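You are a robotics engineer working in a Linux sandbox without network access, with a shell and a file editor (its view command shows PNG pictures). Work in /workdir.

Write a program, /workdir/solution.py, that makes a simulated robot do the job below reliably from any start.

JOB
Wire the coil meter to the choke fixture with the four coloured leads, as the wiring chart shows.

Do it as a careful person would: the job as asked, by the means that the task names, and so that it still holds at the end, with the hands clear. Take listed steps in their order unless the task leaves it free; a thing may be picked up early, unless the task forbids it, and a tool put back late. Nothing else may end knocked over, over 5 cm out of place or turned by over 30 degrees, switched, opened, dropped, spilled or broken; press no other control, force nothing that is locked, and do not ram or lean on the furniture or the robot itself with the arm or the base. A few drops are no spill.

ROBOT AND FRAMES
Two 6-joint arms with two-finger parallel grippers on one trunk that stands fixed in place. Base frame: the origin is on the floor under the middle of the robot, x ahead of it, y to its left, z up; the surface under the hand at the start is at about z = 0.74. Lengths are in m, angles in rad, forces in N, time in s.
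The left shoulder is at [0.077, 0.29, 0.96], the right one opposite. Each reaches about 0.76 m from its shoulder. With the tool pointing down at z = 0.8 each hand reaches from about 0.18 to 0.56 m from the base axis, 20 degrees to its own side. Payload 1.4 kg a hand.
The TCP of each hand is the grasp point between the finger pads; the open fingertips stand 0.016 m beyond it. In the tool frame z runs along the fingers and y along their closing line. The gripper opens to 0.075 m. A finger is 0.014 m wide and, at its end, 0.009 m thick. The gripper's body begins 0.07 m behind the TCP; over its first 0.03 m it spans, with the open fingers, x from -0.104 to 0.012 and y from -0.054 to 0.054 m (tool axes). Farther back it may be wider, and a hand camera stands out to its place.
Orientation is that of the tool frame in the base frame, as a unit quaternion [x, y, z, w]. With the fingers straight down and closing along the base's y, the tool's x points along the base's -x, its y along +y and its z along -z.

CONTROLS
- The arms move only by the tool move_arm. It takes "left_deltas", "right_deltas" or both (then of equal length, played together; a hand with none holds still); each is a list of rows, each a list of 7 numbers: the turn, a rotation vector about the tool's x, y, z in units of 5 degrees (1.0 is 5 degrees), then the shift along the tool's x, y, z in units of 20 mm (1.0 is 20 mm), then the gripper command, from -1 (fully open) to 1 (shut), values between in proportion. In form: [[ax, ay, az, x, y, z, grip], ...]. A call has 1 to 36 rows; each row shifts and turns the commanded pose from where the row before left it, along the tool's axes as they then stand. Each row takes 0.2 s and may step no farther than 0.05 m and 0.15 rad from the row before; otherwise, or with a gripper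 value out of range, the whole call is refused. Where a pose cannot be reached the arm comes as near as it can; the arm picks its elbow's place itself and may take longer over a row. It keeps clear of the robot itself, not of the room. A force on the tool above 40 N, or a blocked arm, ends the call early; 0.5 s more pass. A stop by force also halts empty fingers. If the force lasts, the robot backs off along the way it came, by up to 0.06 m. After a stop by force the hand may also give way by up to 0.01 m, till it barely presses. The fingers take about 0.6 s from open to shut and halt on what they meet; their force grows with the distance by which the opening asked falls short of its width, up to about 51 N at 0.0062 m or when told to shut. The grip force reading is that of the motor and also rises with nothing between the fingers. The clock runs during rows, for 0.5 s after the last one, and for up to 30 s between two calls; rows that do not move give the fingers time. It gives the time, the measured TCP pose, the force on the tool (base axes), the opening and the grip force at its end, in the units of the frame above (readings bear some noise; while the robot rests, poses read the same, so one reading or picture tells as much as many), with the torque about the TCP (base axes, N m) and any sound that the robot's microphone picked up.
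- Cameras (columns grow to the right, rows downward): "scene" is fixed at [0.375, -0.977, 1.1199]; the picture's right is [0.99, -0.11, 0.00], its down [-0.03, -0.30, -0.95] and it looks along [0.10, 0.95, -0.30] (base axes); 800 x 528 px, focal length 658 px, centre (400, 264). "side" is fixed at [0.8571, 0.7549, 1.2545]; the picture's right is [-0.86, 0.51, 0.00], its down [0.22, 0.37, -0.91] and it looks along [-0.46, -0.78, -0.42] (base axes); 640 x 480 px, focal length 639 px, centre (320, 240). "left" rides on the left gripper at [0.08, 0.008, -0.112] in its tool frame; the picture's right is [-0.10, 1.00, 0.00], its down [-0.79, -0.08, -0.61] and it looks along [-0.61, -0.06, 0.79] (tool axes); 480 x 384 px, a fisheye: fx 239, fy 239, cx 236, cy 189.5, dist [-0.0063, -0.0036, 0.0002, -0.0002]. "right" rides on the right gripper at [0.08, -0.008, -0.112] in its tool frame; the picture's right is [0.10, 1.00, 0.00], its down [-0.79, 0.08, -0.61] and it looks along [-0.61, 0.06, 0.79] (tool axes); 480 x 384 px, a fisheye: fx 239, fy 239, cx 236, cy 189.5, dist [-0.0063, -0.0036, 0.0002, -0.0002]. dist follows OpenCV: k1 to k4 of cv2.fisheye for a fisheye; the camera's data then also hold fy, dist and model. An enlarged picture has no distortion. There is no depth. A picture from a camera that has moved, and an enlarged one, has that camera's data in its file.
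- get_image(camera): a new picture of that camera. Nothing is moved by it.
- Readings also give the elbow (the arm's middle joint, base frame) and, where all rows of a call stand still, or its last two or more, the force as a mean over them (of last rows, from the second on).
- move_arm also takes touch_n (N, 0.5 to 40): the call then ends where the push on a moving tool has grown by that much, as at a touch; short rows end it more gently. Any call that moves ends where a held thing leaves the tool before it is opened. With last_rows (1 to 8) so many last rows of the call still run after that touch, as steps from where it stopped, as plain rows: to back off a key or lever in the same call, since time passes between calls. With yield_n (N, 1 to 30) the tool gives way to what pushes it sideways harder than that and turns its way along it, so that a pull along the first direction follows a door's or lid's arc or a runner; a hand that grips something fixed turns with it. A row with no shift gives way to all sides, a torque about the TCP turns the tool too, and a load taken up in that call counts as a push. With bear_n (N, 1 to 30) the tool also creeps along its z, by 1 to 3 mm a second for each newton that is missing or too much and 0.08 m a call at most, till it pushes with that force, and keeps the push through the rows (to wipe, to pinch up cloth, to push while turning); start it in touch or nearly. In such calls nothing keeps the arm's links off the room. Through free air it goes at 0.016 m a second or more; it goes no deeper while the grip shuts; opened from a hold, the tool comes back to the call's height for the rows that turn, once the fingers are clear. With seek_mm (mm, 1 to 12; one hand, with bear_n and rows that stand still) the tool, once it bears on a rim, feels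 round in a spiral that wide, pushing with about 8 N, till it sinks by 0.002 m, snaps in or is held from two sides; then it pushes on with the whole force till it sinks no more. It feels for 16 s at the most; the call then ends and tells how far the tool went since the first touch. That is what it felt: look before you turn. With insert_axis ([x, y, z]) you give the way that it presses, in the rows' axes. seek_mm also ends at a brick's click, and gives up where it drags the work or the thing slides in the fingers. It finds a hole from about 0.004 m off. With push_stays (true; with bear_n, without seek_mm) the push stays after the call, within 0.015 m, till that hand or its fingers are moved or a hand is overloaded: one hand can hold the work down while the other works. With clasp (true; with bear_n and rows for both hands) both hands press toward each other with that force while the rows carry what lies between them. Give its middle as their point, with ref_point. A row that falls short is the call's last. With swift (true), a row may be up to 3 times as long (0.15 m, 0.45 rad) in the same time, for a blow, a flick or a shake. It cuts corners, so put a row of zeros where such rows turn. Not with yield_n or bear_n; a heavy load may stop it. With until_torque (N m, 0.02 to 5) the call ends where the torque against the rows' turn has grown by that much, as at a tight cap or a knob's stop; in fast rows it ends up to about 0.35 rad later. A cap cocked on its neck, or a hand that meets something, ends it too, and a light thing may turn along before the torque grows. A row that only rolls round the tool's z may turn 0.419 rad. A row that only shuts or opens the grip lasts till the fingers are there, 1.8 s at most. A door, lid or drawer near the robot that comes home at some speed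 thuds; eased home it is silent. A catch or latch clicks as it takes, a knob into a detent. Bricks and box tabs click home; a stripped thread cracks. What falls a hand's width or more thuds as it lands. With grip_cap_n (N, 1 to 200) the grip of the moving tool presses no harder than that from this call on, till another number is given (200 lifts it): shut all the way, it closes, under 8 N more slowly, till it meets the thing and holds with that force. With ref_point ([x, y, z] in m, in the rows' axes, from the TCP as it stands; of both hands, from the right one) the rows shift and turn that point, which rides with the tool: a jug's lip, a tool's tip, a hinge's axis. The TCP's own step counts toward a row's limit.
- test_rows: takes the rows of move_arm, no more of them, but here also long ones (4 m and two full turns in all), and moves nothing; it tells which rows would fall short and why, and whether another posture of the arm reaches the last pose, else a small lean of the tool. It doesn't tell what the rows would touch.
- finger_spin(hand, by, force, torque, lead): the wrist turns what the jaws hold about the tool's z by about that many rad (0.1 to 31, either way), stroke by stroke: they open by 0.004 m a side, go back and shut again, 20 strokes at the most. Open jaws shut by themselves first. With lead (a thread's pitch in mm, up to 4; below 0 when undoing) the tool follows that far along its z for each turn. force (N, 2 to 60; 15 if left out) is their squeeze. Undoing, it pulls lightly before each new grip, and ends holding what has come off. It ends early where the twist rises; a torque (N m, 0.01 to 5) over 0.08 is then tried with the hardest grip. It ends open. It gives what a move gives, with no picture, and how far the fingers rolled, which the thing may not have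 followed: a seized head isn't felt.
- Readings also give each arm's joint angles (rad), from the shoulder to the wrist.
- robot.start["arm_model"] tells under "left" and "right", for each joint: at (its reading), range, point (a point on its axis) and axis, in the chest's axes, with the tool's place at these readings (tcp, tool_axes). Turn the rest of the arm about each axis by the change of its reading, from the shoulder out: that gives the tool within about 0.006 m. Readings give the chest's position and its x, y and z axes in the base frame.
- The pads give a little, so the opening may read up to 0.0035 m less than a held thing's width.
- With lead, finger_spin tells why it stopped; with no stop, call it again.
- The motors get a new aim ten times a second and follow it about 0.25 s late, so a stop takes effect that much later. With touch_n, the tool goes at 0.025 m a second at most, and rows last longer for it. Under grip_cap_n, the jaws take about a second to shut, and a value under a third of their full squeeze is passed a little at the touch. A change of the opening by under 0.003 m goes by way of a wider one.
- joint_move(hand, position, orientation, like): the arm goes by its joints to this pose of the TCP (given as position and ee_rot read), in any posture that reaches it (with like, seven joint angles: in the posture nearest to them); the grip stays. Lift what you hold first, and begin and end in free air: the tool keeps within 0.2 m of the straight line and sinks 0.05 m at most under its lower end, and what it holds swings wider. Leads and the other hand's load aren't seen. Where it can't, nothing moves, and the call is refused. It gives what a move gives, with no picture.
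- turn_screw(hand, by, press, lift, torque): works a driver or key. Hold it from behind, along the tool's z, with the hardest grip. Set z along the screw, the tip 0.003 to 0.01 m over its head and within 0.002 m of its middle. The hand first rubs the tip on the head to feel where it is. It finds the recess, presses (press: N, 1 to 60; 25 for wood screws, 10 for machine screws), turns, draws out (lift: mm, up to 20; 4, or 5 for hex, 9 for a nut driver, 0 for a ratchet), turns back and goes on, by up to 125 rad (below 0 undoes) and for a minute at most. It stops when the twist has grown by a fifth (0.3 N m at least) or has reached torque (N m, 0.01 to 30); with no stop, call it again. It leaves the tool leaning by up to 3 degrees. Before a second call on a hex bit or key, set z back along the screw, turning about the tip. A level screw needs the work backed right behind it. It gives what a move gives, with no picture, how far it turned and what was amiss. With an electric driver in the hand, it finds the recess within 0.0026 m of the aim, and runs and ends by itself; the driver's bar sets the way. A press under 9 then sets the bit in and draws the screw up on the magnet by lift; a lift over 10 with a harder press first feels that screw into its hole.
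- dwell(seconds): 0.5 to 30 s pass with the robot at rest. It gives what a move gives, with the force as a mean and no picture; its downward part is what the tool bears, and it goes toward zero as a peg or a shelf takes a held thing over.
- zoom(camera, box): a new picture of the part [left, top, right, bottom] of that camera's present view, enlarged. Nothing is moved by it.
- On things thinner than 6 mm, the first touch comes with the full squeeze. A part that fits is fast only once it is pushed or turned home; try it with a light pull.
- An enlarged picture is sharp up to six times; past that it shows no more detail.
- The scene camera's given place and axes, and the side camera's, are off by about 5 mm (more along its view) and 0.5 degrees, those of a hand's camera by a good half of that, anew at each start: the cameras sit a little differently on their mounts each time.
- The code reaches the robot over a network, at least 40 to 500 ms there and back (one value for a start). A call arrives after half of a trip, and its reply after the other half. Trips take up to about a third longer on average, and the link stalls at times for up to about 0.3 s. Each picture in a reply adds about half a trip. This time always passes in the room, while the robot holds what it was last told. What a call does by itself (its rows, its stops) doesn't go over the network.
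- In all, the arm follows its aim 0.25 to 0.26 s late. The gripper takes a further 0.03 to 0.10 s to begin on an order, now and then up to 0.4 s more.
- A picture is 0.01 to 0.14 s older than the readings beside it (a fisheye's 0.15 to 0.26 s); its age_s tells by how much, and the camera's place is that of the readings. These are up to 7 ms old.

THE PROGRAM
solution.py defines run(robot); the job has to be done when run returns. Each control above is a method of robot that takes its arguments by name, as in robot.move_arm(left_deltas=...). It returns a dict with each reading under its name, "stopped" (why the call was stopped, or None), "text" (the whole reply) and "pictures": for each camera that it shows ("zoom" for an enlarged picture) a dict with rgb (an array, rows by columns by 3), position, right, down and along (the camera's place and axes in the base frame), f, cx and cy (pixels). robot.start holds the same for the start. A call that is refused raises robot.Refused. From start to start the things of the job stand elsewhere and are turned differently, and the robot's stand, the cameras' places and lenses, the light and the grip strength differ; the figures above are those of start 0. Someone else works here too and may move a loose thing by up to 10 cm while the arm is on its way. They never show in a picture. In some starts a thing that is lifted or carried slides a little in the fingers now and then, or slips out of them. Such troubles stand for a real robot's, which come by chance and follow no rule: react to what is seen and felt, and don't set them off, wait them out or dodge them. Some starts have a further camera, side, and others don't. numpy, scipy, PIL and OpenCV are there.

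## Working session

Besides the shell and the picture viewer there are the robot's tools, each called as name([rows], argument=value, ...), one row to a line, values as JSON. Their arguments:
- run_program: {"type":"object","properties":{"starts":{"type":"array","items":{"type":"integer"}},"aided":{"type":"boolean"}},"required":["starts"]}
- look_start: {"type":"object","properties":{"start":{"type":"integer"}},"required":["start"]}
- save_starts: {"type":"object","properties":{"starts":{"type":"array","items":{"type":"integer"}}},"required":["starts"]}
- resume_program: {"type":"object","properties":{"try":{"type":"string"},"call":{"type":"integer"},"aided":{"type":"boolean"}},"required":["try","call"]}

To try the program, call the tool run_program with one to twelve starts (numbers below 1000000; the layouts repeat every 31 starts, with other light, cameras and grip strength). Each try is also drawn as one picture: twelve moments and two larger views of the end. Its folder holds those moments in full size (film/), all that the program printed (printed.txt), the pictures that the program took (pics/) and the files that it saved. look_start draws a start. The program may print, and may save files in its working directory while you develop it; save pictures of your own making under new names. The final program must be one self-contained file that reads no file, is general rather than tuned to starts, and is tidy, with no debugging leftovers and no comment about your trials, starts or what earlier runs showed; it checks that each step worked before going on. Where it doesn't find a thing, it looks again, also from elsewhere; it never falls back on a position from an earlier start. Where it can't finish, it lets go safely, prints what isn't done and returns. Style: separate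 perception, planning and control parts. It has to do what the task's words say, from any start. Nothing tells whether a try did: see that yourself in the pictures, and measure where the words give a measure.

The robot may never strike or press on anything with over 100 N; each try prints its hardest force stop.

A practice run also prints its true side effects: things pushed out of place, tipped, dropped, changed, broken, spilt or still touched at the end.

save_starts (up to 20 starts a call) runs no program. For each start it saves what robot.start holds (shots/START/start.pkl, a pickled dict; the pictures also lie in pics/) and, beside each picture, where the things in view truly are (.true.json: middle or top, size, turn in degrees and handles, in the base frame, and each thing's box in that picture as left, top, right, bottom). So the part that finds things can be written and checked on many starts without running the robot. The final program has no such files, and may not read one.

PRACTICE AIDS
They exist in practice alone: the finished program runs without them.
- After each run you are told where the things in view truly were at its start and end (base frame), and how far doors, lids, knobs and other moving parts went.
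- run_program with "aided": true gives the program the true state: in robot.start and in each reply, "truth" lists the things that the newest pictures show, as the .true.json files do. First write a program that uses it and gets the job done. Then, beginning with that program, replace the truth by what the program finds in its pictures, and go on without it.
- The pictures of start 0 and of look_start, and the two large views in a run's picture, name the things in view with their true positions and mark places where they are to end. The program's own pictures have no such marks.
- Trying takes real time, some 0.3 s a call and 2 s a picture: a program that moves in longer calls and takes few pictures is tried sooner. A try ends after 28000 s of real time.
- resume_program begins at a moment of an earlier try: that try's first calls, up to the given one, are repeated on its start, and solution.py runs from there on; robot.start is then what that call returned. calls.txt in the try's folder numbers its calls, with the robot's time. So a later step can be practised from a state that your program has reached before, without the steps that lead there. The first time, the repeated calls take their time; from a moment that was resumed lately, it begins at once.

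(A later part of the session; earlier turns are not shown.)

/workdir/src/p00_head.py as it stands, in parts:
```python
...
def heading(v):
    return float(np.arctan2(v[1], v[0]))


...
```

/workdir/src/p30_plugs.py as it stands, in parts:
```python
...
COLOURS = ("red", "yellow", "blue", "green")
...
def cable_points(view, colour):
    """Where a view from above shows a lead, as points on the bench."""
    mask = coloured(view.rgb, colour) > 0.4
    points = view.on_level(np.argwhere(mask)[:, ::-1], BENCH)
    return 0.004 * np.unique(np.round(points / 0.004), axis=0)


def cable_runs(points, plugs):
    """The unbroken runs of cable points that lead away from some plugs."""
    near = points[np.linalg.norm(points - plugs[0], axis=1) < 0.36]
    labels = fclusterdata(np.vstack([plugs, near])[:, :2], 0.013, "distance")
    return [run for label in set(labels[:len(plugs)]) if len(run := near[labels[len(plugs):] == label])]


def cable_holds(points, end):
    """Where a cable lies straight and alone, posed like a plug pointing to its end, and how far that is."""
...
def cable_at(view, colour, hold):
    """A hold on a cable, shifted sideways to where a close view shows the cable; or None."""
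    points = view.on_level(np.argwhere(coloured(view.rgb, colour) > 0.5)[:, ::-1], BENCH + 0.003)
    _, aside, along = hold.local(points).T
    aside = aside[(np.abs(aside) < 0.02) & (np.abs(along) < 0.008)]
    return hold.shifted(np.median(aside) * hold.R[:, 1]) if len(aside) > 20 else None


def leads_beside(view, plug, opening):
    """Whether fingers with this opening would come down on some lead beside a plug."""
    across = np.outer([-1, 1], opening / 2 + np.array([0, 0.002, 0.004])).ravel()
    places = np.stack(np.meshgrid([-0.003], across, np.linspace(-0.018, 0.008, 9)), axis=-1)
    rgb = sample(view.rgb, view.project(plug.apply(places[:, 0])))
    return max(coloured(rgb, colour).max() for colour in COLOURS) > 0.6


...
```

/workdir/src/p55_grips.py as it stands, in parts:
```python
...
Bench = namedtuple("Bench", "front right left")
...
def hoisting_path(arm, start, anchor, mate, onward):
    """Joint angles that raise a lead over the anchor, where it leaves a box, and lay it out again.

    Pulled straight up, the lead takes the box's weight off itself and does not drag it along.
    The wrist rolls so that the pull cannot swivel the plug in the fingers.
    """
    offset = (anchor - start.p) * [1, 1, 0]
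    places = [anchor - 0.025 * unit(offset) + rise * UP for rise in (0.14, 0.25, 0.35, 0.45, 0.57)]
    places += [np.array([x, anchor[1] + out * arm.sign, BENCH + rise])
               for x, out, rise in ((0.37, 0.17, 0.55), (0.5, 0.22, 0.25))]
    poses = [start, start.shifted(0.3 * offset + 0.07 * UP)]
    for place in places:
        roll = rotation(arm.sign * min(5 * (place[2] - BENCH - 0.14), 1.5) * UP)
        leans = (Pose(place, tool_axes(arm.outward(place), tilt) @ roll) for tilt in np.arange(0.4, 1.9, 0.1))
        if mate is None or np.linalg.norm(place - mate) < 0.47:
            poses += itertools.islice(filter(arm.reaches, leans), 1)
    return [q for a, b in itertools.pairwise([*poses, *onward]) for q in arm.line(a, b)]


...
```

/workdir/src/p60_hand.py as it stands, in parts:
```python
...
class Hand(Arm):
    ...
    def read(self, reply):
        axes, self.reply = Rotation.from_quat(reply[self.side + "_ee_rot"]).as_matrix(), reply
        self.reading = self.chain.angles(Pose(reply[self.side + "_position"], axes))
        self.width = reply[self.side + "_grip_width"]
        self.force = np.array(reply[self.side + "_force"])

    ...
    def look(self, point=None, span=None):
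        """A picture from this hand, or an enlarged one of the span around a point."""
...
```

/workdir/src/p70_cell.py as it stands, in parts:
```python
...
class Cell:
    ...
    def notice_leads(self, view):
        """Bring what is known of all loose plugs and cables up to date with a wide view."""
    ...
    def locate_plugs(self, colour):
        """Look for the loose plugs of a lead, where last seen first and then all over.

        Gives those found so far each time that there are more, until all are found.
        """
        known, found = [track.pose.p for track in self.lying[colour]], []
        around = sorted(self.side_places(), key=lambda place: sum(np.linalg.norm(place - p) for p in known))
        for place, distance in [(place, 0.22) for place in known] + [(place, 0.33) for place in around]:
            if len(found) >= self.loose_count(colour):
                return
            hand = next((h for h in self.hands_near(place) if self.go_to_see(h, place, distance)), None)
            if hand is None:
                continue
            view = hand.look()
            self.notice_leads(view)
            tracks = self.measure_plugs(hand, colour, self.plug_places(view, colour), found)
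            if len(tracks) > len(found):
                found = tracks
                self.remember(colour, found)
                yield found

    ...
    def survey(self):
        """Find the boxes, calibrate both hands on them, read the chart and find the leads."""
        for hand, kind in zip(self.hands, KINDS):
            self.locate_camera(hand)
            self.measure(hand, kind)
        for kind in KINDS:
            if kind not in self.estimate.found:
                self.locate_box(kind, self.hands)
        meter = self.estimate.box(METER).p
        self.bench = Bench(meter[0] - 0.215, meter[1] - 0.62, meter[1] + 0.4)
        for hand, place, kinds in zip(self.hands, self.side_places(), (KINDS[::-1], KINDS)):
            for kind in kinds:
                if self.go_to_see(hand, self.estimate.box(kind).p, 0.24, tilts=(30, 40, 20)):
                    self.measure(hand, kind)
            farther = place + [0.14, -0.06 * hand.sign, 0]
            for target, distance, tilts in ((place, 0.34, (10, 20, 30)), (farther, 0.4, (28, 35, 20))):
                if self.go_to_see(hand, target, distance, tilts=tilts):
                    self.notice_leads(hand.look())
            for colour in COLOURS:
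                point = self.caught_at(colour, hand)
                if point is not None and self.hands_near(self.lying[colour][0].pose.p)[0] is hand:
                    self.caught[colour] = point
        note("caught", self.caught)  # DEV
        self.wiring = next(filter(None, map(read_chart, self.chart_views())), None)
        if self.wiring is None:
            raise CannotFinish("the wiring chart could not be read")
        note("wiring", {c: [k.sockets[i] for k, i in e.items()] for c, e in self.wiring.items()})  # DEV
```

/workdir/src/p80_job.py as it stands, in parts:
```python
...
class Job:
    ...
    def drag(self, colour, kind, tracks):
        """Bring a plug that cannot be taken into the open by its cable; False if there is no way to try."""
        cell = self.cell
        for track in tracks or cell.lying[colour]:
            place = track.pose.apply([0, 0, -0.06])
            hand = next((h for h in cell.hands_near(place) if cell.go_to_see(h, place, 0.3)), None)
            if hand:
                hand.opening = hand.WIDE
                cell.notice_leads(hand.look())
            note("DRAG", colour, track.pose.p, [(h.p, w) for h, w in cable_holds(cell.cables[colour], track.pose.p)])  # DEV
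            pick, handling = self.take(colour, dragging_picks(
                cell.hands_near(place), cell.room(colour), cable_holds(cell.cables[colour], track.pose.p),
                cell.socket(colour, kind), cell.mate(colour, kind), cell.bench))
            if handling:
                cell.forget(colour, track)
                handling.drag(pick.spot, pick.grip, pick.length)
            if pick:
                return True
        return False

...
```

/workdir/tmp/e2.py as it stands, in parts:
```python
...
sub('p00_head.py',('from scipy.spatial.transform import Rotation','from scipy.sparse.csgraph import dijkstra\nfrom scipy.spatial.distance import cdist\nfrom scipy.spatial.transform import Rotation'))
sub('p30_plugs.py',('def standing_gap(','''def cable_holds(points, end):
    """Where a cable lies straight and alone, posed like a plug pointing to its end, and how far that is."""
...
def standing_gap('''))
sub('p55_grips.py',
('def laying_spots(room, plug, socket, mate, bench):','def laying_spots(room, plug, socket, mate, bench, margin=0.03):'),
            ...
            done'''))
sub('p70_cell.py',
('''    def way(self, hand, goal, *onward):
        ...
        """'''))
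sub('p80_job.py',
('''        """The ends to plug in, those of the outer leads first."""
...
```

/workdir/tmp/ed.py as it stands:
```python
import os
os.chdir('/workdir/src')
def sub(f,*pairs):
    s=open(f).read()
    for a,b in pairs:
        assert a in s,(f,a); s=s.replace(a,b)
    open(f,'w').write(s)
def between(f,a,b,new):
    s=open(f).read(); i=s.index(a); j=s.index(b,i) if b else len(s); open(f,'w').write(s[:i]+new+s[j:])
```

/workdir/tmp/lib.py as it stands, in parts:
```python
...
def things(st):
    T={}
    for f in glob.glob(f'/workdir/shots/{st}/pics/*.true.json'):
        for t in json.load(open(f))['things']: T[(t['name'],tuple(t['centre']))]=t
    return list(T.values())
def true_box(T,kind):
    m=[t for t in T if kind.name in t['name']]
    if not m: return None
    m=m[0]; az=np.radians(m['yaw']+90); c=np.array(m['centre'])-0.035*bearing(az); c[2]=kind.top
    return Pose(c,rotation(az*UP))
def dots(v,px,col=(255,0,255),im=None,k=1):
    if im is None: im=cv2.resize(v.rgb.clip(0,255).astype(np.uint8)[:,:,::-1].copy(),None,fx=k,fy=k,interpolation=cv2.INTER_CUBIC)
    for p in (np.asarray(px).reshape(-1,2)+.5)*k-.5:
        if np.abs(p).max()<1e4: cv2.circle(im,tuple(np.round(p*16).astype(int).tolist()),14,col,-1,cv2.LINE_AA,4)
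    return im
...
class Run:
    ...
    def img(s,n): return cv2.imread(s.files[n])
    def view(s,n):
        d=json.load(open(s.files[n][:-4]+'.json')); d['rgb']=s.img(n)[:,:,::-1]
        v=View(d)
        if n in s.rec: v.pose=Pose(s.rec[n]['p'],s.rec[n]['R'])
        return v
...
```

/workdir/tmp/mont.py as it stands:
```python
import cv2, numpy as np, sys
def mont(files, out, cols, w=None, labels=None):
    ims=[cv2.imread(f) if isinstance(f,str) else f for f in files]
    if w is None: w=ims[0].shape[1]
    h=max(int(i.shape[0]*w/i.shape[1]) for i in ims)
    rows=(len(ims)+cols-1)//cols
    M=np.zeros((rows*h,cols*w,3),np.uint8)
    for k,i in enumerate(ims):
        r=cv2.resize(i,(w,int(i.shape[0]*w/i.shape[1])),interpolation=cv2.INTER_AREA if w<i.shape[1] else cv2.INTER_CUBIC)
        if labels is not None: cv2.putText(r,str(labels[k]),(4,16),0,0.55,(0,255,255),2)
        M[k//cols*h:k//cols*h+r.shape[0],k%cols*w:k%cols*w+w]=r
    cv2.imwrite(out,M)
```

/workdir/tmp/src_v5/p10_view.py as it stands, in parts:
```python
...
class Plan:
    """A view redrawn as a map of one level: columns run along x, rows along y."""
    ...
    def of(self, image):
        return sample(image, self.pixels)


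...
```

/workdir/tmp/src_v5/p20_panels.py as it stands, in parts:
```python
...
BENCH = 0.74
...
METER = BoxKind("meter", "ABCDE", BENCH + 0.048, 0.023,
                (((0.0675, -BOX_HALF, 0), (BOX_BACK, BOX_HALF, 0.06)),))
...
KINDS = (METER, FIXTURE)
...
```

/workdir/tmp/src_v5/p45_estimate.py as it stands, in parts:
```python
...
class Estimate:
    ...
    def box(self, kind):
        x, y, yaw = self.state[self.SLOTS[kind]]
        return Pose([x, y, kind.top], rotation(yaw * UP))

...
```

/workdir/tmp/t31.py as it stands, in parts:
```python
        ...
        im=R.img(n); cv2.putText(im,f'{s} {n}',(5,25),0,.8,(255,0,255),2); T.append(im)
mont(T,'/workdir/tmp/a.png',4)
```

```bash
cd /workdir/tmp; cat > e3.py <<'E'
from ed import *
sub('p80_job.py',("""                hand.opening = hand.WIDE
                cell.notice_leads""","""                cell.notice_leads"""))
E
python e3.py; python build.py
cat > t40.py <<'E'
from lib import *
def note(*a): pass
r=Run('025_start14')
for n in (435,541):
    n=min(k for k in r.files if k>=n); v=r.view(n); print(n, v.size, r.rec[n]['side'], [(t['name'],t['centre']) for t in r.rec[n]['truth'] if 'plug' in t['name']])
    for c in COLOURS:
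        pts=cable_points(v,c)
        for t in r.rec[n]['truth']:
            if t['name']==c+' plug':
                t0=time.time(); H=list(cable_holds(pts,np.array(t['centre']))); print(c,len(pts),t['centre'],[(h.p,round(w,3),round(np.degrees(heading(h.R[:,2])))) for h,w in H][:3],len(H),round(time.time()-t0,2))
                for h,w in H[:1]:
                    a=cable_at(v,c,h); print('  at',a and a.p, leads_beside(v,h,0.03))
E
python t40.py; grep -n " take " ../runs/025_start14/log.txt | head -5
```

```text
2446 lines
435 [480 480] right [('red plug', [0.455, -0.361, 0.747]), ('red plug', [0.318, -0.457, 0.747]), ('yellow plug', [0.502, -0.034, 0.786]), ('yellow plug', [0.476, 0.166, 0.8]), ('blue plug', [0.514, 0.239, 0.749]), ('blue plug', [0.576, 0.272, 0.747]), ('green plug', [0.499, -0.177, 0.786]), ('green plug', [0.458, 0.059, 0.8])]
red 86 [0.455, -0.361, 0.747] [] 0 0.0
red 86 [0.318, -0.457, 0.747] [] 0 0.0
yellow 0 [0.502, -0.034, 0.786] [] 0 0.0
yellow 0 [0.476, 0.166, 0.8] [] 0 0.0
blue 0 [0.514, 0.239, 0.749] [] 0 0.0
blue 0 [0.576, 0.272, 0.747] [] 0 0.0
green 0 [0.499, -0.177, 0.786] [] 0 0.0
green 0 [0.458, 0.059, 0.8] [] 0 0.0
541 [480 384] right [('red plug', [0.496, -0.375, 0.747]), ('red plug', [0.349, -0.382, 0.747]), ('yellow plug', [0.502, -0.034, 0.786]), ('yellow plug', [0.476, 0.166, 0.8]), ('blue plug', [0.514, 0.239, 0.749]), ('blue plug', [0.576, 0.272, 0.747]), ('green plug', [0.499, -0.177, 0.786]), ('green plug', [0.458, 0.059, 0.801])]
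red 860 [0.496, -0.375, 0.747] [(array([ 0.487, -0.425,  0.746]), np.float64(0.06), 130), (array([ 0.499, -0.436,  0.747]), np.float64(0.075), 144), (array([ 0.512, -0.444,  0.747]), np.float64(0.09), 155)] 9 0.01
  at [ 0.486 -0.425  0.746] False
red 860 [0.349, -0.382, 0.747] [(array([ 0.447, -0.372,  0.747]), np.float64(0.06), -156), (array([ 0.463, -0.365,  0.747]), np.float64(0.075), -154), (array([ 0.476, -0.358,  0.747]), np.float64(0.09), -152)] 9 0.0
  at [ 0.447 -0.371  0.747] False
yellow 905 [0.502, -0.034, 0.786] [] 0 0.0
yellow 905 [0.476, 0.166, 0.8] [] 0 0.0
blue 941 [0.514, 0.239, 0.749] [] 0 0.0
blue 941 [0.576, 0.272, 0.747] [] 0 0.0
green 1003 [0.499, -0.177, 0.786] [(array([ 0.577, -0.077,  0.746]), np.float64(0.09), -123), (array([ 0.583, -0.065,  0.746]), np.float64(0.105), -120), (array([ 0.593, -0.049,  0.747]), np.float64(0.12), -120)] 7 0.0
  at [ 0.576 -0.077  0.746] True
green 1003 [0.458, 0.059, 0.801] [(array([0.643, 0.023, 0.747]), np.float64(0.06), -131), (array([ 0.538, -0.13 ,  0.747]), np.float64(0.135), 42)] 2 0.0
  at None True
67:#29 57s take False 1.981 2.5 40.7 0.203 [0.308 -0.264 0.745] 8.0 (([0.283 -0.219 0.746] -72.0 90) ([0.296 -0.261 0.746] -72.0 90))
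85:#36 68s take False 3.1 0.203 40.9 0.251 [0.307 -0.263 0.745] 0.870 (([0.283 -0.219 0.746] -72.0 90) ([0.296 -0.261 0.746] -72.0 90))
88:#38 70s take False 0.095 0.232 13.4 0.283 [0.307 -0.263 0.745] 0.994 (([0.283 -0.219 0.746] -72.0 90) ([0.296 -0.261 0.746] -72.0 90))
92:#41 74s take True 0.655 0.050 0.006 0.726 [0.308 -0.264 0.743] 0.922 (([0.283 -0.219 0.746] -72.0 90) ([0.296 -0.261 0.746] -72.0 90))
197:#85 166s take False 1.548 0.450 38.7 0.744 [0.360 0.227 0.745] 0.568 (([0.373 0.265 0.746] -123.0 90) ([0.349 0.227 0.746] -123.0 90))
```

```bash
cd /workdir/tmp; cat > t41.py <<'E'
from lib import *
ims=[]
for name in ('025_start0','025_start14','025_start24','025_start3'):
    r=Run(name)
    ns=[n for n in sorted(r.files) if n<30 and n in r.rec and r.img(n).shape[0]==384]
    print(name,ns)
    for n in ns[-4:]:
        im=r.img(n); cv2.putText(im,f'{name[4:]} {n}',(5,25),0,.7,(255,0,255),2); ims.append(cv2.resize(im,None,fx=.8,fy=.8,interpolation=cv2.INTER_AREA))
mont(ims,'/workdir/tmp/a.png',4)
E
python t41.py
```

```text
025_start0 [2, 5, 13, 15, 22, 24, 27]
025_start14 [2, 5, 13, 15, 22, 24, 26]
025_start24 [2, 5, 13, 15, 22, 24, 27]
025_start3 [2, 5, 13, 15, 22, 24, 26]
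```

View /workdir/tmp/a.png

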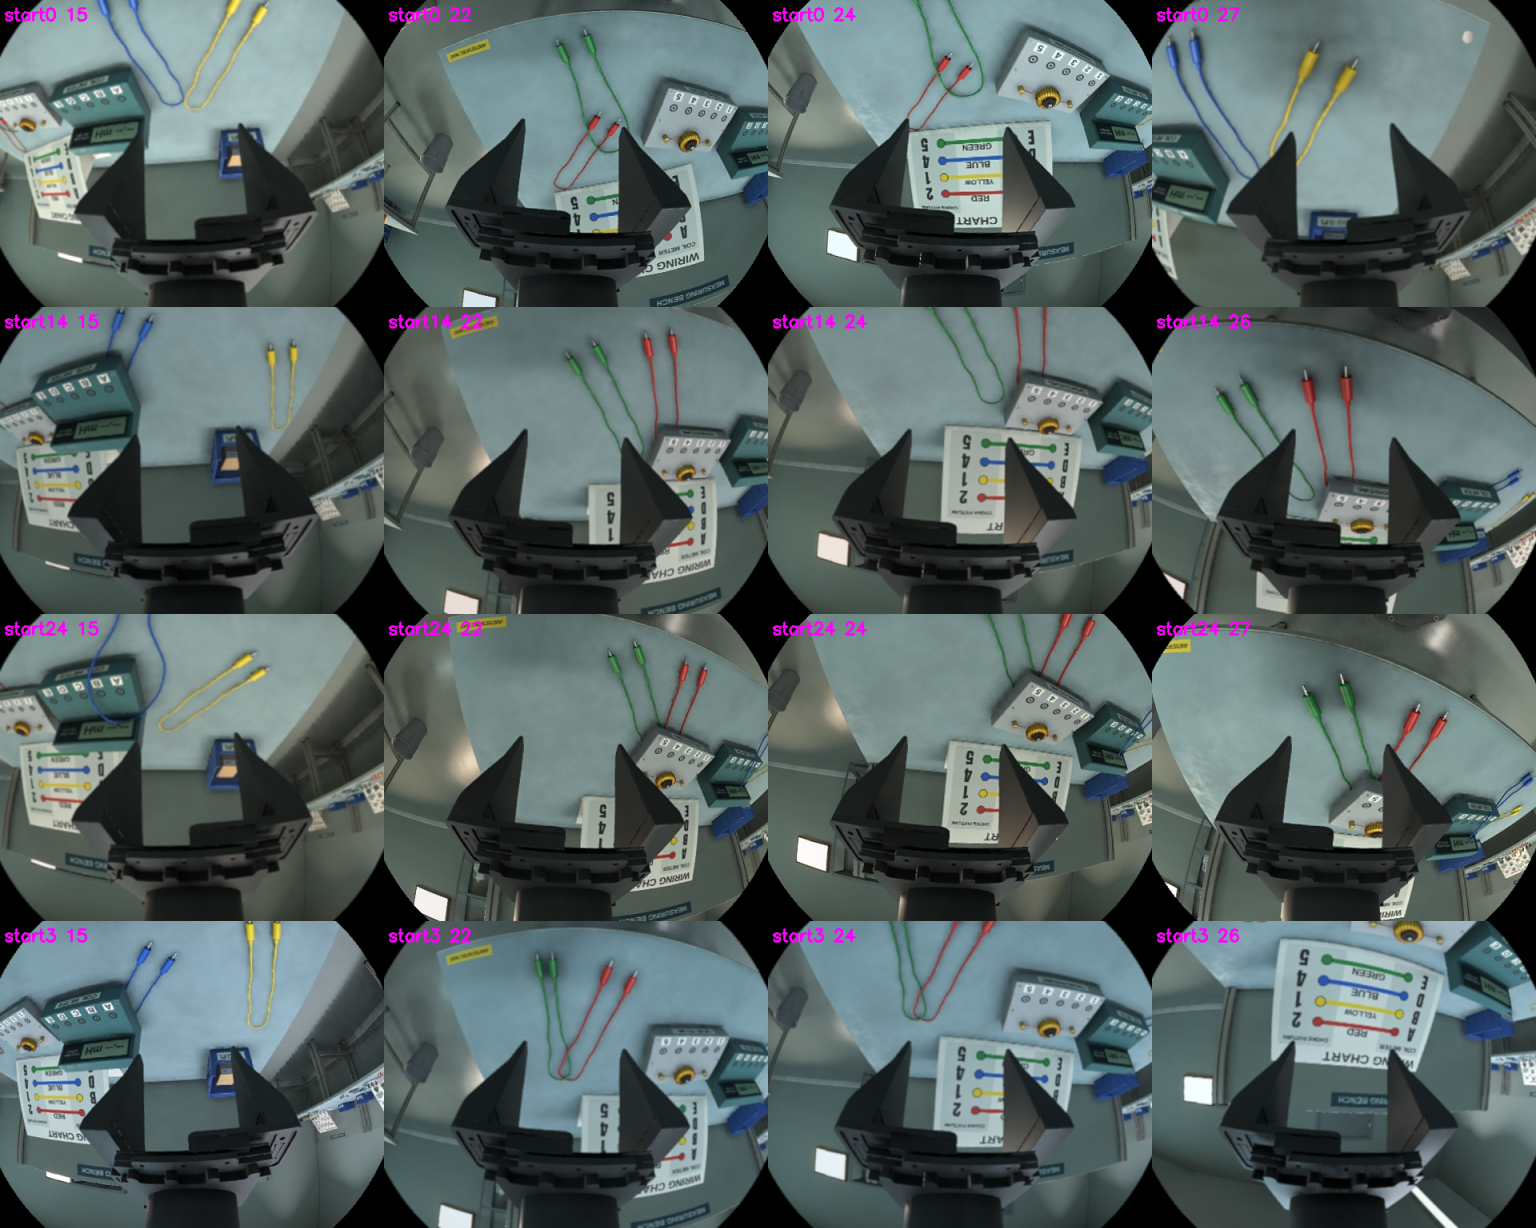

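```bash
cd /workdir/tmp; cat > t42.py <<'E'
from lib import *
def note(*a): pass
def mat_points(view):
    plan = Plan(view, BENCH, 0.008)
    r, g, b = np.moveaxis(plan.of(cv2.GaussianBlur(view.rgb, (0, 0), 1.5)) + 10, -1, 0)
    cool = np.log((g + b) / (2 * r))
    light=np.log(g)
    centre = plan.valid & (np.linalg.norm(plan.pixels - view.centre, axis=-1) < 0.3 * view.size[1])
    feat=np.stack([cool,np.log(b/g),light],-1)
    usual = np.median(feat[centre],axis=0)
    mask = np.uint8(plan.valid & np.all(np.abs(feat-usual)<[0.07,0.07,0.6],axis=-1))
    _, labels = cv2.connectedComponents(cv2.morphologyEx(mask, cv2.MORPH_OPEN, np.ones((3, 3))), connectivity=4)
    keep=np.isin(labels,[l for l in np.unique(labels[centre]) if l])
    return plan.points[keep], plan, keep, usual
ims=[]; seen=set()
for d in sorted(glob.glob('/workdir/runs/02[0-5]_*'),reverse=True):
    st=int(d.split('start')[1])
    if st in seen or not os.path.exists(d+'/views.pkl'): continue
    seen.add(st); r=Run(os.path.basename(d))
    ns=[n for n in sorted(r.files) if 10<n<26 and n in r.rec and r.img(n).shape[0]==384][:4]
    m=true_box(things(st),METER); P=[]
    for n in ns:
        v=r.view(n); pts,plan,keep,us=mat_points(v); P.append(pts)
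        if n in ns[::2] and len(ims)<24:
            im=dots(v,plan.pixels[keep]); ims.append(cv2.resize(im,None,fx=.55,fy=.55,interpolation=cv2.INTER_AREA))
    P=np.vstack(P); 
    print(st,ns,us,np.array([np.percentile(P[:,0],.3)-m.p[0],*(np.percentile(P[:,1],[.3,99.7])-m.p[1])]), 'front L/R', np.array([P[np.abs(P[:,1]-y)<.03,0].min()-m.p[0] for y in (m.p[1]+.3,m.p[1]-.55)]))
mont(ims,'/workdir/tmp/a.png',6)
E
python t42.py
```

```text
6 [13, 15, 22, 24] [0.211 0.027 5.112] [-0.217 -0.723  0.487] front L/R [-0.193 -0.203]
3 [13, 15, 22, 24] [0.262 0.069 5.059] [-0.218 -0.723  0.476] front L/R [-0.215 -0.218]
24 [13, 15, 22, 24] [ 0.14  -0.021  5.04 ] [-0.232 -0.716  0.493] front L/R [-0.232 -0.216]
2 [13, 15, 22, 24] [0.172 0.005 5.18 ] [-0.223 -0.716  0.493] front L/R [-0.225 -0.207]
14 [13, 15, 22, 24] [0.14  0.002 5.052] [-0.216 -0.709  0.476] front L/R [-0.192 -0.2  ]
0 [13, 15, 22, 24] [0.205 0.026 5.163] [-0.228 -0.723  0.489] front L/R [-0.223 -0.22 ]
5 [13, 15, 22, 24] [0.199 0.044 5.171] [-0.229 -0.708  0.497] front L/R [-0.229 -0.207]
4 [13, 15, 22, 24] [0.245 0.029 5.121] [-0.234 -0.726  0.488] front L/R [-0.222 -0.234]
20 [13, 15, 22, 24] [ 0.149 -0.002  5.041] [-0.223 -0.724  0.491] front L/R [-0.223 -0.222]
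18 [13, 15, 22, 24] [0.196 0.039 5.216] [-0.224 -0.73   0.475] front L/R [-0.207 -0.224]
1 [13, 15, 22, 24] [0.144 0.009 5.133] [-0.231 -0.72   0.481] front L/R [-0.215 -0.239]
9 [13, 15, 22, 24] [0.208 0.005 4.95 ] [-0.234 -0.732  0.481] front L/R [-0.213 -0.234]
7 [13, 15, 22, 24] [0.156 0.015 5.156] [-0.234 -0.71   0.503] front L/R [-0.234 -0.227]
29 [13, 15, 22, 24] [0.177 0.027 5.152] [-0.221 -0.721  0.49 ] front L/R [-0.22  -0.221]
15 [13, 15, 22, 24] [0.156 0.005 5.17 ] [-0.229 -0.737  0.491] front L/R [-0.216 -0.221]
```

View /workdir/tmp/a.png

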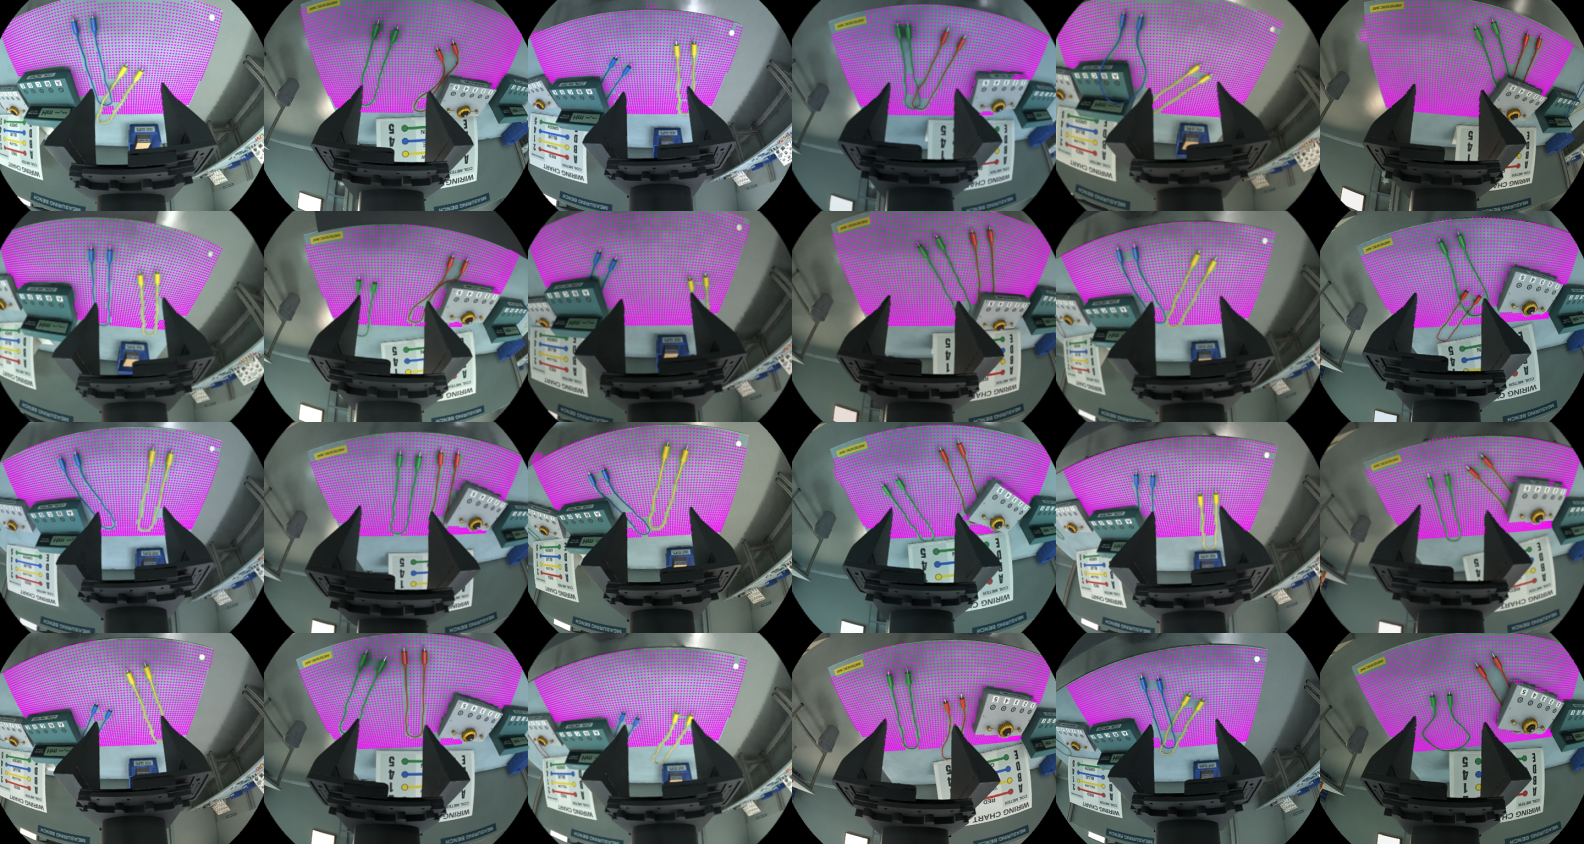

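```bash
cd /workdir/tmp; cat > e4.py <<'E'
from ed import *
sub('p30_plugs.py',('''def cable_runs(points, plugs):''','''def cable_runs(points, plugs):'''))
s=open('/workdir/src/p40_chart.py').read()
print(s[:400]); print('...'); print(s[-300:])
E
python e4.py; cat ../src/p45_estimate.py | head -20; tail -30 ../src/p20_panels.py; grep -n "BENCH =" ../src/*
```

```text
# ======================================================================
# Perception: the wiring chart
# ======================================================================

def bar_candidates(view, colour):
    """End points of the largest long, straight patches of a colour."""
    count, labels, stats, _ = cv2.connectedComponentsWithStats(
        np.uint8(coloured(view.rgb, colour) > 0.6)
...
eness)[-2:]
            if first < 0.75 or first < second + 0.1 or not view.shows(pixels[32, 32]):
                return None
            wiring[colour][kind] = int(likeness.argmax())
        if len({ends[kind] for ends in wiring.values()}) < len(colours):
            return None
    return wiring



# ======================================================================
# Perception: where the hands and the boxes truly are
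# ======================================================================

class Estimate:
    """A Kalman filter for the offset in each joint's reading and for the place of each box.

    The boxes stand level and at known heights, so every sighting of one also tells how the
    hand that saw it is truly placed.
    """

    SLOTS = {"left": np.arange(0, 6), "right": np.arange(6, 12),
             METER: np.arange(12, 15), FIXTURE: np.arange(15, 18)}

    def __init__(self):
        self.state, self.doubt, self.found = np.zeros(18), np.eye(18), set()

    def add_arm(self, side, chain, reading):
        pixels = view.project(pose.apply(label + socket_place(index)))
        if view.shows(pixels).all():
            likeness = read_glyph(sample(view.green, pixels), LABEL_FONT, kind.sockets)
            if likeness.max() > 0.6:
                votes += 1 if likeness.argmax() == index else -1
    return votes


def kind_by_colour(view, pose):
    """The meter is teal and much darker than its labels; the fixture is light grey."""
    between = [socket_place(k + 0.5) + [x, 0, 0] for k in range(4) for x in (-0.025, -0.01, 0.005)]
    body = np.median(sample(view.rgb, view.project(pose.apply([between])))[0], axis=0)
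    return METER if body[0] < 0.72 * body[1] else FIXTURE


def find_box(view, kind):
    """Search a whole view from above for a box; it may be out by a socket or two."""
    found = [fit_box(view, kind, guess) for guess in panel_guesses(view, kind)
             if kind_by_colour(view, guess) is kind]
    return max((seen for seen in found if seen.met > 150), key=lambda seen: seen.met, default=None)


def measure_box(view, kind, guess, reach):
    """Fit a box near its expected pose, with the labels telling which socket is which."""
    first = fit_box(view, kind, align_box(view, kind, guess, reach))
    for shift in (0, 1, -1, 2, -2):
        pose = first.pose @ Pose([0, shift * SOCKET_PITCH, 0])
        if first.met > 60 and labels_agree(view, kind, pose) >= 1:
            return fit_box(view, kind, pose) if shift else first
    return None
../src/p20_panels.py:61:BENCH = 0.74
```

```bash
cd /workdir/tmp; cat >> ../src/p20_panels.py <<'E'


def mat_points(view):
    """Where a view from above shows the bench's mat, which fills most of its middle."""
    plan = Plan(view, BENCH, 0.008)
    r, g, b = np.log(np.moveaxis(plan.of(cv2.GaussianBlur(view.rgb, (0, 0), 1.5)), -1, 0) + 10)
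    shade = np.stack([(g + b) / 2 - r, b - g, 0.12 * g], axis=-1)
    middle = np.linalg.norm(plan.pixels - view.centre, axis=-1) < 0.3 * view.size[1]
    alike = plan.valid & (np.abs(shade - np.median(shade[middle], axis=0)).max(axis=-1) < 0.065)
    _, patches = cv2.connectedComponents(cv2.morphologyEx(np.uint8(alike), cv2.MORPH_OPEN, np.ones((3, 3))),
                                         connectivity=4)
    return plan.points[np.isin(patches, patches[middle & (patches > 0)])]
E
cat > e5.py <<'E'
from ed import *
sub('p70_cell.py',("""        meter = self.estimate.box(METER).p
        self.bench = Bench(meter[0] - 0.215, meter[1] - 0.62, meter[1] + 0.4)
""","""        mat = [self.estimate.box(kind).p[None] for kind in KINDS]
"""),
("""                    self.notice_leads(hand.look())
            for colour in COLOURS:
                point""","""                    view = hand.look()
                    self.notice_leads(view)
                    mat.append(mat_points(view))
            for colour in COLOURS:
                point"""),
("""        note("caught", self.caught)  # DEV
""","""        low, high = np.percentile(np.vstack(mat), [1, 99], axis=0)
        self.bench = Bench(low[0], low[1] + 0.07, high[1] - 0.07)
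        note("caught", self.caught, np.array(self.bench) - self.estimate.box(METER).p[[0, 1, 1]])  # DEV
"""))
E
python e5.py; python build.py; cat > t42.py <<'E'
from lib import *
def note(*a): pass
seen=set()
for d in sorted(glob.glob('/workdir/runs/02[0-5]_*'),reverse=True):
    st=int(d.split('start')[1])
    if st in seen or not os.path.exists(d+'/views.pkl'): continue
    seen.add(st); r=Run(os.path.basename(d))
    ns=[n for n in sorted(r.files) if 10<n<26 and n in r.rec and r.img(n).shape[0]==384][:4]
    m=true_box(things(st),METER)
    low,high=np.percentile(np.vstack([mat_points(r.view(n)) for n in ns]),[1,99],axis=0)
    print(st,np.array([low[0],low[1]+.07,high[1]-.07])-m.p[[0,1,1]], m.p)
E
python t42.py
```

```text
2461 lines
6 [-0.209 -0.645  0.409] [0.502 0.115 0.788]
3 [-0.215 -0.645  0.398] [0.502 0.115 0.788]
24 [-0.224 -0.636  0.423] [0.503 0.215 0.788]
2 [-0.217 -0.638  0.415] [0.403 0.165 0.788]
14 [-0.208 -0.638  0.398] [0.453 0.115 0.788]
0 [-0.223 -0.645  0.411] [0.452 0.065 0.788]
5 [-0.229 -0.633  0.423] [0.502 0.115 0.788]
4 [-0.226 -0.648  0.41 ] [0.502 0.065 0.788]
20 [-0.222 -0.646  0.413] [0.453 0.065 0.788]
18 [-0.216 -0.652  0.389] [0.452 0.065 0.788]
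1 [-0.223 -0.645  0.411] [0.452 0.065 0.788]
9 [-0.226 -0.654  0.403] [0.453 0.015 0.788]
7 [-0.227 -0.632  0.424] [0.502 0.115 0.788]
29 [-0.22  -0.635  0.412] [0.502 0.115 0.788]
15 [-0.224 -0.654  0.416] [0.452 0.115 0.788]
```

```bash
cd /workdir/tmp; cat > e6.py <<'E'
from ed import *
sub('p70_cell.py',("Bench(low[0], low[1] + 0.07, high[1] - 0.07)","Bench(low[0] + 0.005, low[1] + 0.08, high[1] - 0.08)"))
sub('p55_grips.py',("((0.37, 0.17, 0.55), (0.5, 0.22, 0.25))","((0.37, 0.22, 0.55), (0.5, 0.24, 0.25))"))
E
python e6.py; python build.py; cp -r ../src src_v6
```

```text
2461 lines
```

run_program(starts=[45,55,34,51,40,32], aided=true)

```text
start 45: the program ran to its end; ended at 1452 s after 881 calls; force stops 0; side effects: none; picture: runs/026_start45/film.png
truly, at the start (base frame, m): red lead middle [0.434, -0.193, 0.743]; red plug middle [0.283, -0.219, 0.746], turned -72.0 degrees; red plug middle [0.296, -0.261, 0.746], turned -72.0 degrees; yellow lead middle [0.57, 0.536, 0.743]; yellow plug middle [0.418, 0.509, 0.746], turned -72.0 degrees; yellow plug middle [0.432, 0.467, 0.746], turned -71.0 degrees; blue lead middle [0.49, 0.163, 0.743]; blue plug middle [0.373, 0.265, 0.746], turned -123.0 degrees; blue plug middle [0.349, 0.227, 0.746], turned -123.0 degrees; green lead middle [0.459, -0.287, 0.743]; green plug middle [0.313, -0.338, 0.746], turned -62.0 degrees; green plug middle [0.334, -0.377, 0.746], turned -62.0 degrees; coil meter middle [0.488, 0.115, 0.795], turned -90.0 degrees; choke fixture middle [0.535, -0.106, 0.772], turned -91.0 degrees
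truly, at the end (base frame, m): red lead middle [0.536, 0.04, 0.851]; red plug middle [0.481, 0.202, 0.801], turned 14.0 degrees; red plug middle [0.502, -0.069, 0.786], turned -109.0 degrees; yellow lead middle [0.578, 0.075, 0.829]; yellow plug middle [0.502, -0.033, 0.786], turned -171.0 degrees; yellow plug middle [0.475, 0.167, 0.801], turned -108.0 degrees; blue lead middle [0.525, 0.178, 0.801]; blue plug middle [0.497, 0.251, 0.749], turned 178.0 degrees; blue plug middle [0.463, 0.096, 0.8], turned -7.0 degrees; green lead middle [0.551, -0.049, 0.816]; green plug middle [0.499, -0.177, 0.787], turned -81.0 degrees; green plug middle [0.457, 0.06, 0.801], turned 50.0 degrees
Not done: the blue lead is not home in socket 4 of the fixture.
cpu 119

start 55: the program ran to its end; ended at 1519 s after 903 calls; force stops 0; side effects: none; picture: runs/026_start55/film.png
truly, at the start (base frame, m): red lead middle [0.48, -0.052, 0.743]; red plug middle [0.326, -0.047, 0.746], turned -84.0 degrees; red plug middle [0.331, -0.09, 0.746], turned -84.0 degrees; yellow lead middle [0.596, 0.418, 0.743]; yellow plug middle [0.491, 0.532, 0.746], turned -129.0 degrees; yellow plug middle [0.464, 0.497, 0.746], turned -129.0 degrees; blue lead middle [0.479, 0.302, 0.769]; blue plug middle [0.349, 0.354, 0.746], turned -104.0 degrees; blue plug middle [0.338, 0.311, 0.746], turned -104.0 degrees; green lead middle [0.464, -0.113, 0.743]; green plug middle [0.325, -0.18, 0.746], turned -56.0 degrees; green plug middle [0.35, -0.216, 0.746], turned -56.0 degrees; choke fixture middle [0.544, -0.022, 0.773], turned -100.0 degrees; coil meter middle [0.537, 0.215, 0.794], turned -90.0 degrees
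truly, at the end (base frame, m): red lead middle [0.531, 0.132, 0.821]; red plug middle [0.518, 0.016, 0.786], turned -81.0 degrees; red plug middle [0.503, 0.287, 0.8], turned 24.0 degrees; yellow lead middle [0.601, 0.157, 0.844]; yellow plug middle [0.524, 0.051, 0.786], turned -151.0 degrees; yellow plug middle [0.503, 0.251, 0.8], turned -94.0 degrees; blue lead middle [0.589, 0.16, 0.841]; blue plug middle [0.509, 0.263, 0.795], turned 42.0 degrees; blue plug middle [0.503, 0.179, 0.8], turned 46.0 degrees; green lead middle [0.581, -0.048, 0.792]; green plug middle [0.502, -0.091, 0.786], turned -80.0 degrees; green plug middle [0.506, 0.096, 0.787], turned 153.0 degrees
Stopped early: dev limit
Not done: the blue lead is not home in socket 4 of the fixture.
Not done: the green lead is not home in socket E of the meter.
cpu 107

start 34: the program ran to its end; ended at 1204 s after 592 calls; force stops 0; side effects: none; picture: runs/026_start34/film.png
truly, at the start (base frame, m): red lead middle [0.498, -0.34, 0.743]; red plug middle [0.361, -0.268, 0.746], turned -108.0 degrees; red plug middle [0.347, -0.31, 0.746], turned -107.0 degrees; yellow lead middle [0.517, 0.479, 0.743]; yellow plug middle [0.363, 0.473, 0.746], turned -79.0 degrees; yellow plug middle [0.371, 0.43, 0.746], turned -79.0 degrees; blue lead middle [0.544, 0.192, 0.743]; blue plug middle [0.435, 0.301, 0.746], turned -127.0 degrees; blue plug middle [0.408, 0.266, 0.746], turned -127.0 degrees; green lead middle [0.487, -0.396, 0.743]; green plug middle [0.336, -0.392, 0.746], turned -88.0 degrees; green plug middle [0.335, -0.415, 0.746], turned -85.0 degrees; coil meter middle [0.537, 0.115, 0.795], turned -90.0 degrees; choke fixture middle [0.513, -0.108, 0.771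], turned -85.0 degrees
truly, at the end (base frame, m): red lead middle [0.542, 0.029, 0.851]; red plug middle [0.476, -0.075, 0.786], turned -43.0 degrees; red plug middle [0.503, 0.187, 0.8], turned 34.0 degrees; yellow lead middle [0.573, 0.036, 0.847]; yellow plug middle [0.473, -0.039, 0.786], turned -173.0 degrees; yellow plug middle [0.503, 0.151, 0.8], turned -106.0 degrees; blue lead middle [0.519, 0.025, 0.827]; blue plug middle [0.482, -0.147, 0.786], turned -108.0 degrees; blue plug middle [0.503, 0.08, 0.8], turned -134.0 degrees; green lead middle [0.559, -0.071, 0.805]; green plug middle [0.503, 0.043, 0.8], turned 156.0 degrees; green plug middle [0.485, -0.182, 0.786], turned -72.0 degrees
cpu 95

start 51: the program ran to its end; ended at 950 s after 623 calls; force stops 0; side effects: none; picture: runs/026_start51/film.png
truly, at the start (base frame, m): red lead middle [0.419, -0.263, 0.743]; red plug middle [0.285, -0.339, 0.746], turned -52.0 degrees; red plug middle [0.313, -0.374, 0.746], turned -52.0 degrees; yellow lead middle [0.543, 0.386, 0.743]; yellow plug middle [0.389, 0.393, 0.746], turned -84.0 degrees; yellow plug middle [0.393, 0.349, 0.746], turned -84.0 degrees; blue lead middle [0.47, 0.172, 0.743]; blue plug middle [0.326, 0.228, 0.746], turned -103.0 degrees; blue plug middle [0.316, 0.185, 0.746], turned -103.0 degrees; green lead middle [0.477, -0.453, 0.743]; green plug middle [0.324, -0.437, 0.746], turned -88.0 degrees; green plug middle [0.326, -0.481, 0.746], turned -88.0 degrees; choke fixture middle [0.415, -0.165, 0.772], turned -94.0 degrees; coil meter middle [0.488, 0.065, 0.794], turned -90.0 degrees
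truly, at the end (base frame, m): red lead middle [0.516, 0.009, 0.839]; red plug middle [0.383, -0.126, 0.786], turned -56.0 degrees; red plug middle [0.49, 0.155, 0.8], turned -45.0 degrees; yellow lead middle [0.512, -0.024, 0.842]; yellow plug middle [0.386, -0.091, 0.786], turned -180.0 degrees; yellow plug middle [0.483, 0.119, 0.801], turned -114.0 degrees; blue lead middle [0.564, 0.196, 0.782]; blue plug middle [0.47, 0.049, 0.801], turned -75.0 degrees; blue plug middle [0.614, 0.363, 0.747], turned 162.0 degrees; green lead middle [0.476, -0.122, 0.812]; green plug middle [0.374, -0.234, 0.787], turned -90.0 degrees; green plug middle [0.463, 0.014, 0.8], turned 33.0 degrees; choke fixture middle [0.414, -0.165, 0.771], turned -95.0 degrees
Not done: the blue lead is not home in socket 4 of the fixture.
cpu 107

start 40: the program ran to its end; ended at 969 s after 644 calls; force stops 0; side effects: none; picture: runs/026_start40/film.png
truly, at the start (base frame, m): red lead middle [0.441, -0.281, 0.743]; red plug middle [0.297, -0.335, 0.747], turned -62.0 degrees; red plug middle [0.318, -0.374, 0.746], turned -61.0 degrees; yellow lead middle [0.505, 0.227, 0.744]; yellow plug middle [0.383, 0.321, 0.746], turned -120.0 degrees; yellow plug middle [0.363, 0.285, 0.746], turned -123.0 degrees; blue lead middle [0.456, 0.202, 0.744]; blue plug middle [0.309, 0.224, 0.746], turned -90.0 degrees; blue plug middle [0.297, 0.184, 0.746], turned -91.0 degrees; green lead middle [0.521, -0.488, 0.743]; green plug middle [0.386, -0.456, 0.746], turned -95.0 degrees; green plug middle [0.383, -0.5, 0.746], turned -95.0 degrees; choke fixture middle [0.442, -0.217, 0.772], turned -107.0 degrees; coil meter middle [0.488, 0.015, 0.794], turned -90.0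 degrees; wiring chart middle [0.73, -0.295, 0.873], turned -97.0 degrees
truly, at the end (base frame, m): red lead middle [0.527, -0.054, 0.815]; red plug middle [0.453, 0.087, 0.8], turned 164.0 degrees; red plug middle [0.42, -0.173, 0.786], turned -143.0 degrees; yellow lead middle [0.516, -0.039, 0.848]; yellow plug middle [0.43, -0.139, 0.786], turned 128.0 degrees; yellow plug middle [0.453, 0.051, 0.8], turned -111.0 degrees; blue lead middle [0.477, -0.121, 0.851]; blue plug middle [0.399, -0.242, 0.786], turned -88.0 degrees; blue plug middle [0.453, -0.021, 0.8], turned -96.0 degrees; green lead middle [0.492, -0.164, 0.82]; green plug middle [0.388, -0.277, 0.786], turned -113.0 degrees; green plug middle [0.453, -0.057, 0.8], turned -72.0 degrees; choke fixture middle [0.442, -0.217, 0.771], turned -107.0 degrees
cpu 103

start 32: the program ran to its end; ended at 970 s after 545 calls; force stops 0; side effects: none; picture: runs/026_start32/film.png
truly, at the start (base frame, m): red lead middle [0.541, -0.327, 0.743]; red plug middle [0.385, -0.308, 0.746], turned -77.0 degrees; red plug middle [0.396, -0.351, 0.746], turned -77.0 degrees; yellow lead middle [0.566, 0.347, 0.743]; yellow plug middle [0.425, 0.414, 0.746], turned -101.0 degrees; yellow plug middle [0.417, 0.37, 0.746], turned -101.0 degrees; blue lead middle [0.551, 0.16, 0.743]; blue plug middle [0.429, 0.255, 0.746], turned -120.0 degrees; blue plug middle [0.407, 0.216, 0.746], turned -120.0 degrees; green lead middle [0.456, -0.467, 0.743]; green plug middle [0.305, -0.439, 0.746], turned -92.0 degrees; green plug middle [0.303, -0.482, 0.746], turned -92.0 degrees; choke fixture middle [0.429, -0.162, 0.771], turned -96.0 degrees; coil meter middle [0.487, 0.065, 0.794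], turned -90.0 degrees; wiring chart middle [0.724, -0.178, 0.873], turned -80.0 degrees
truly, at the end (base frame, m): red lead middle [0.474, 0.005, 0.853]; red plug middle [0.398, -0.122, 0.786], turned -86.0 degrees; red plug middle [0.398, 0.144, 0.8], turned -27.0 degrees; yellow lead middle [0.495, 0.009, 0.845]; yellow plug middle [0.402, -0.086, 0.786], turned -162.0 degrees; yellow plug middle [0.409, 0.109, 0.8], turned -85.0 degrees; blue lead middle [0.433, -0.138, 0.822]; blue plug middle [0.432, 0.041, 0.801], turned -109.0 degrees; blue plug middle [0.391, -0.194, 0.786], turned -78.0 degrees; green lead middle [0.458, -0.1, 0.858]; green plug middle [0.387, -0.229, 0.786], turned -97.0 degrees; green plug middle [0.443, 0.007, 0.801], turned 48.0 degrees; choke fixture middle [0.429, -0.162, 0.771], turned -96.0 degrees
cpu 88
```

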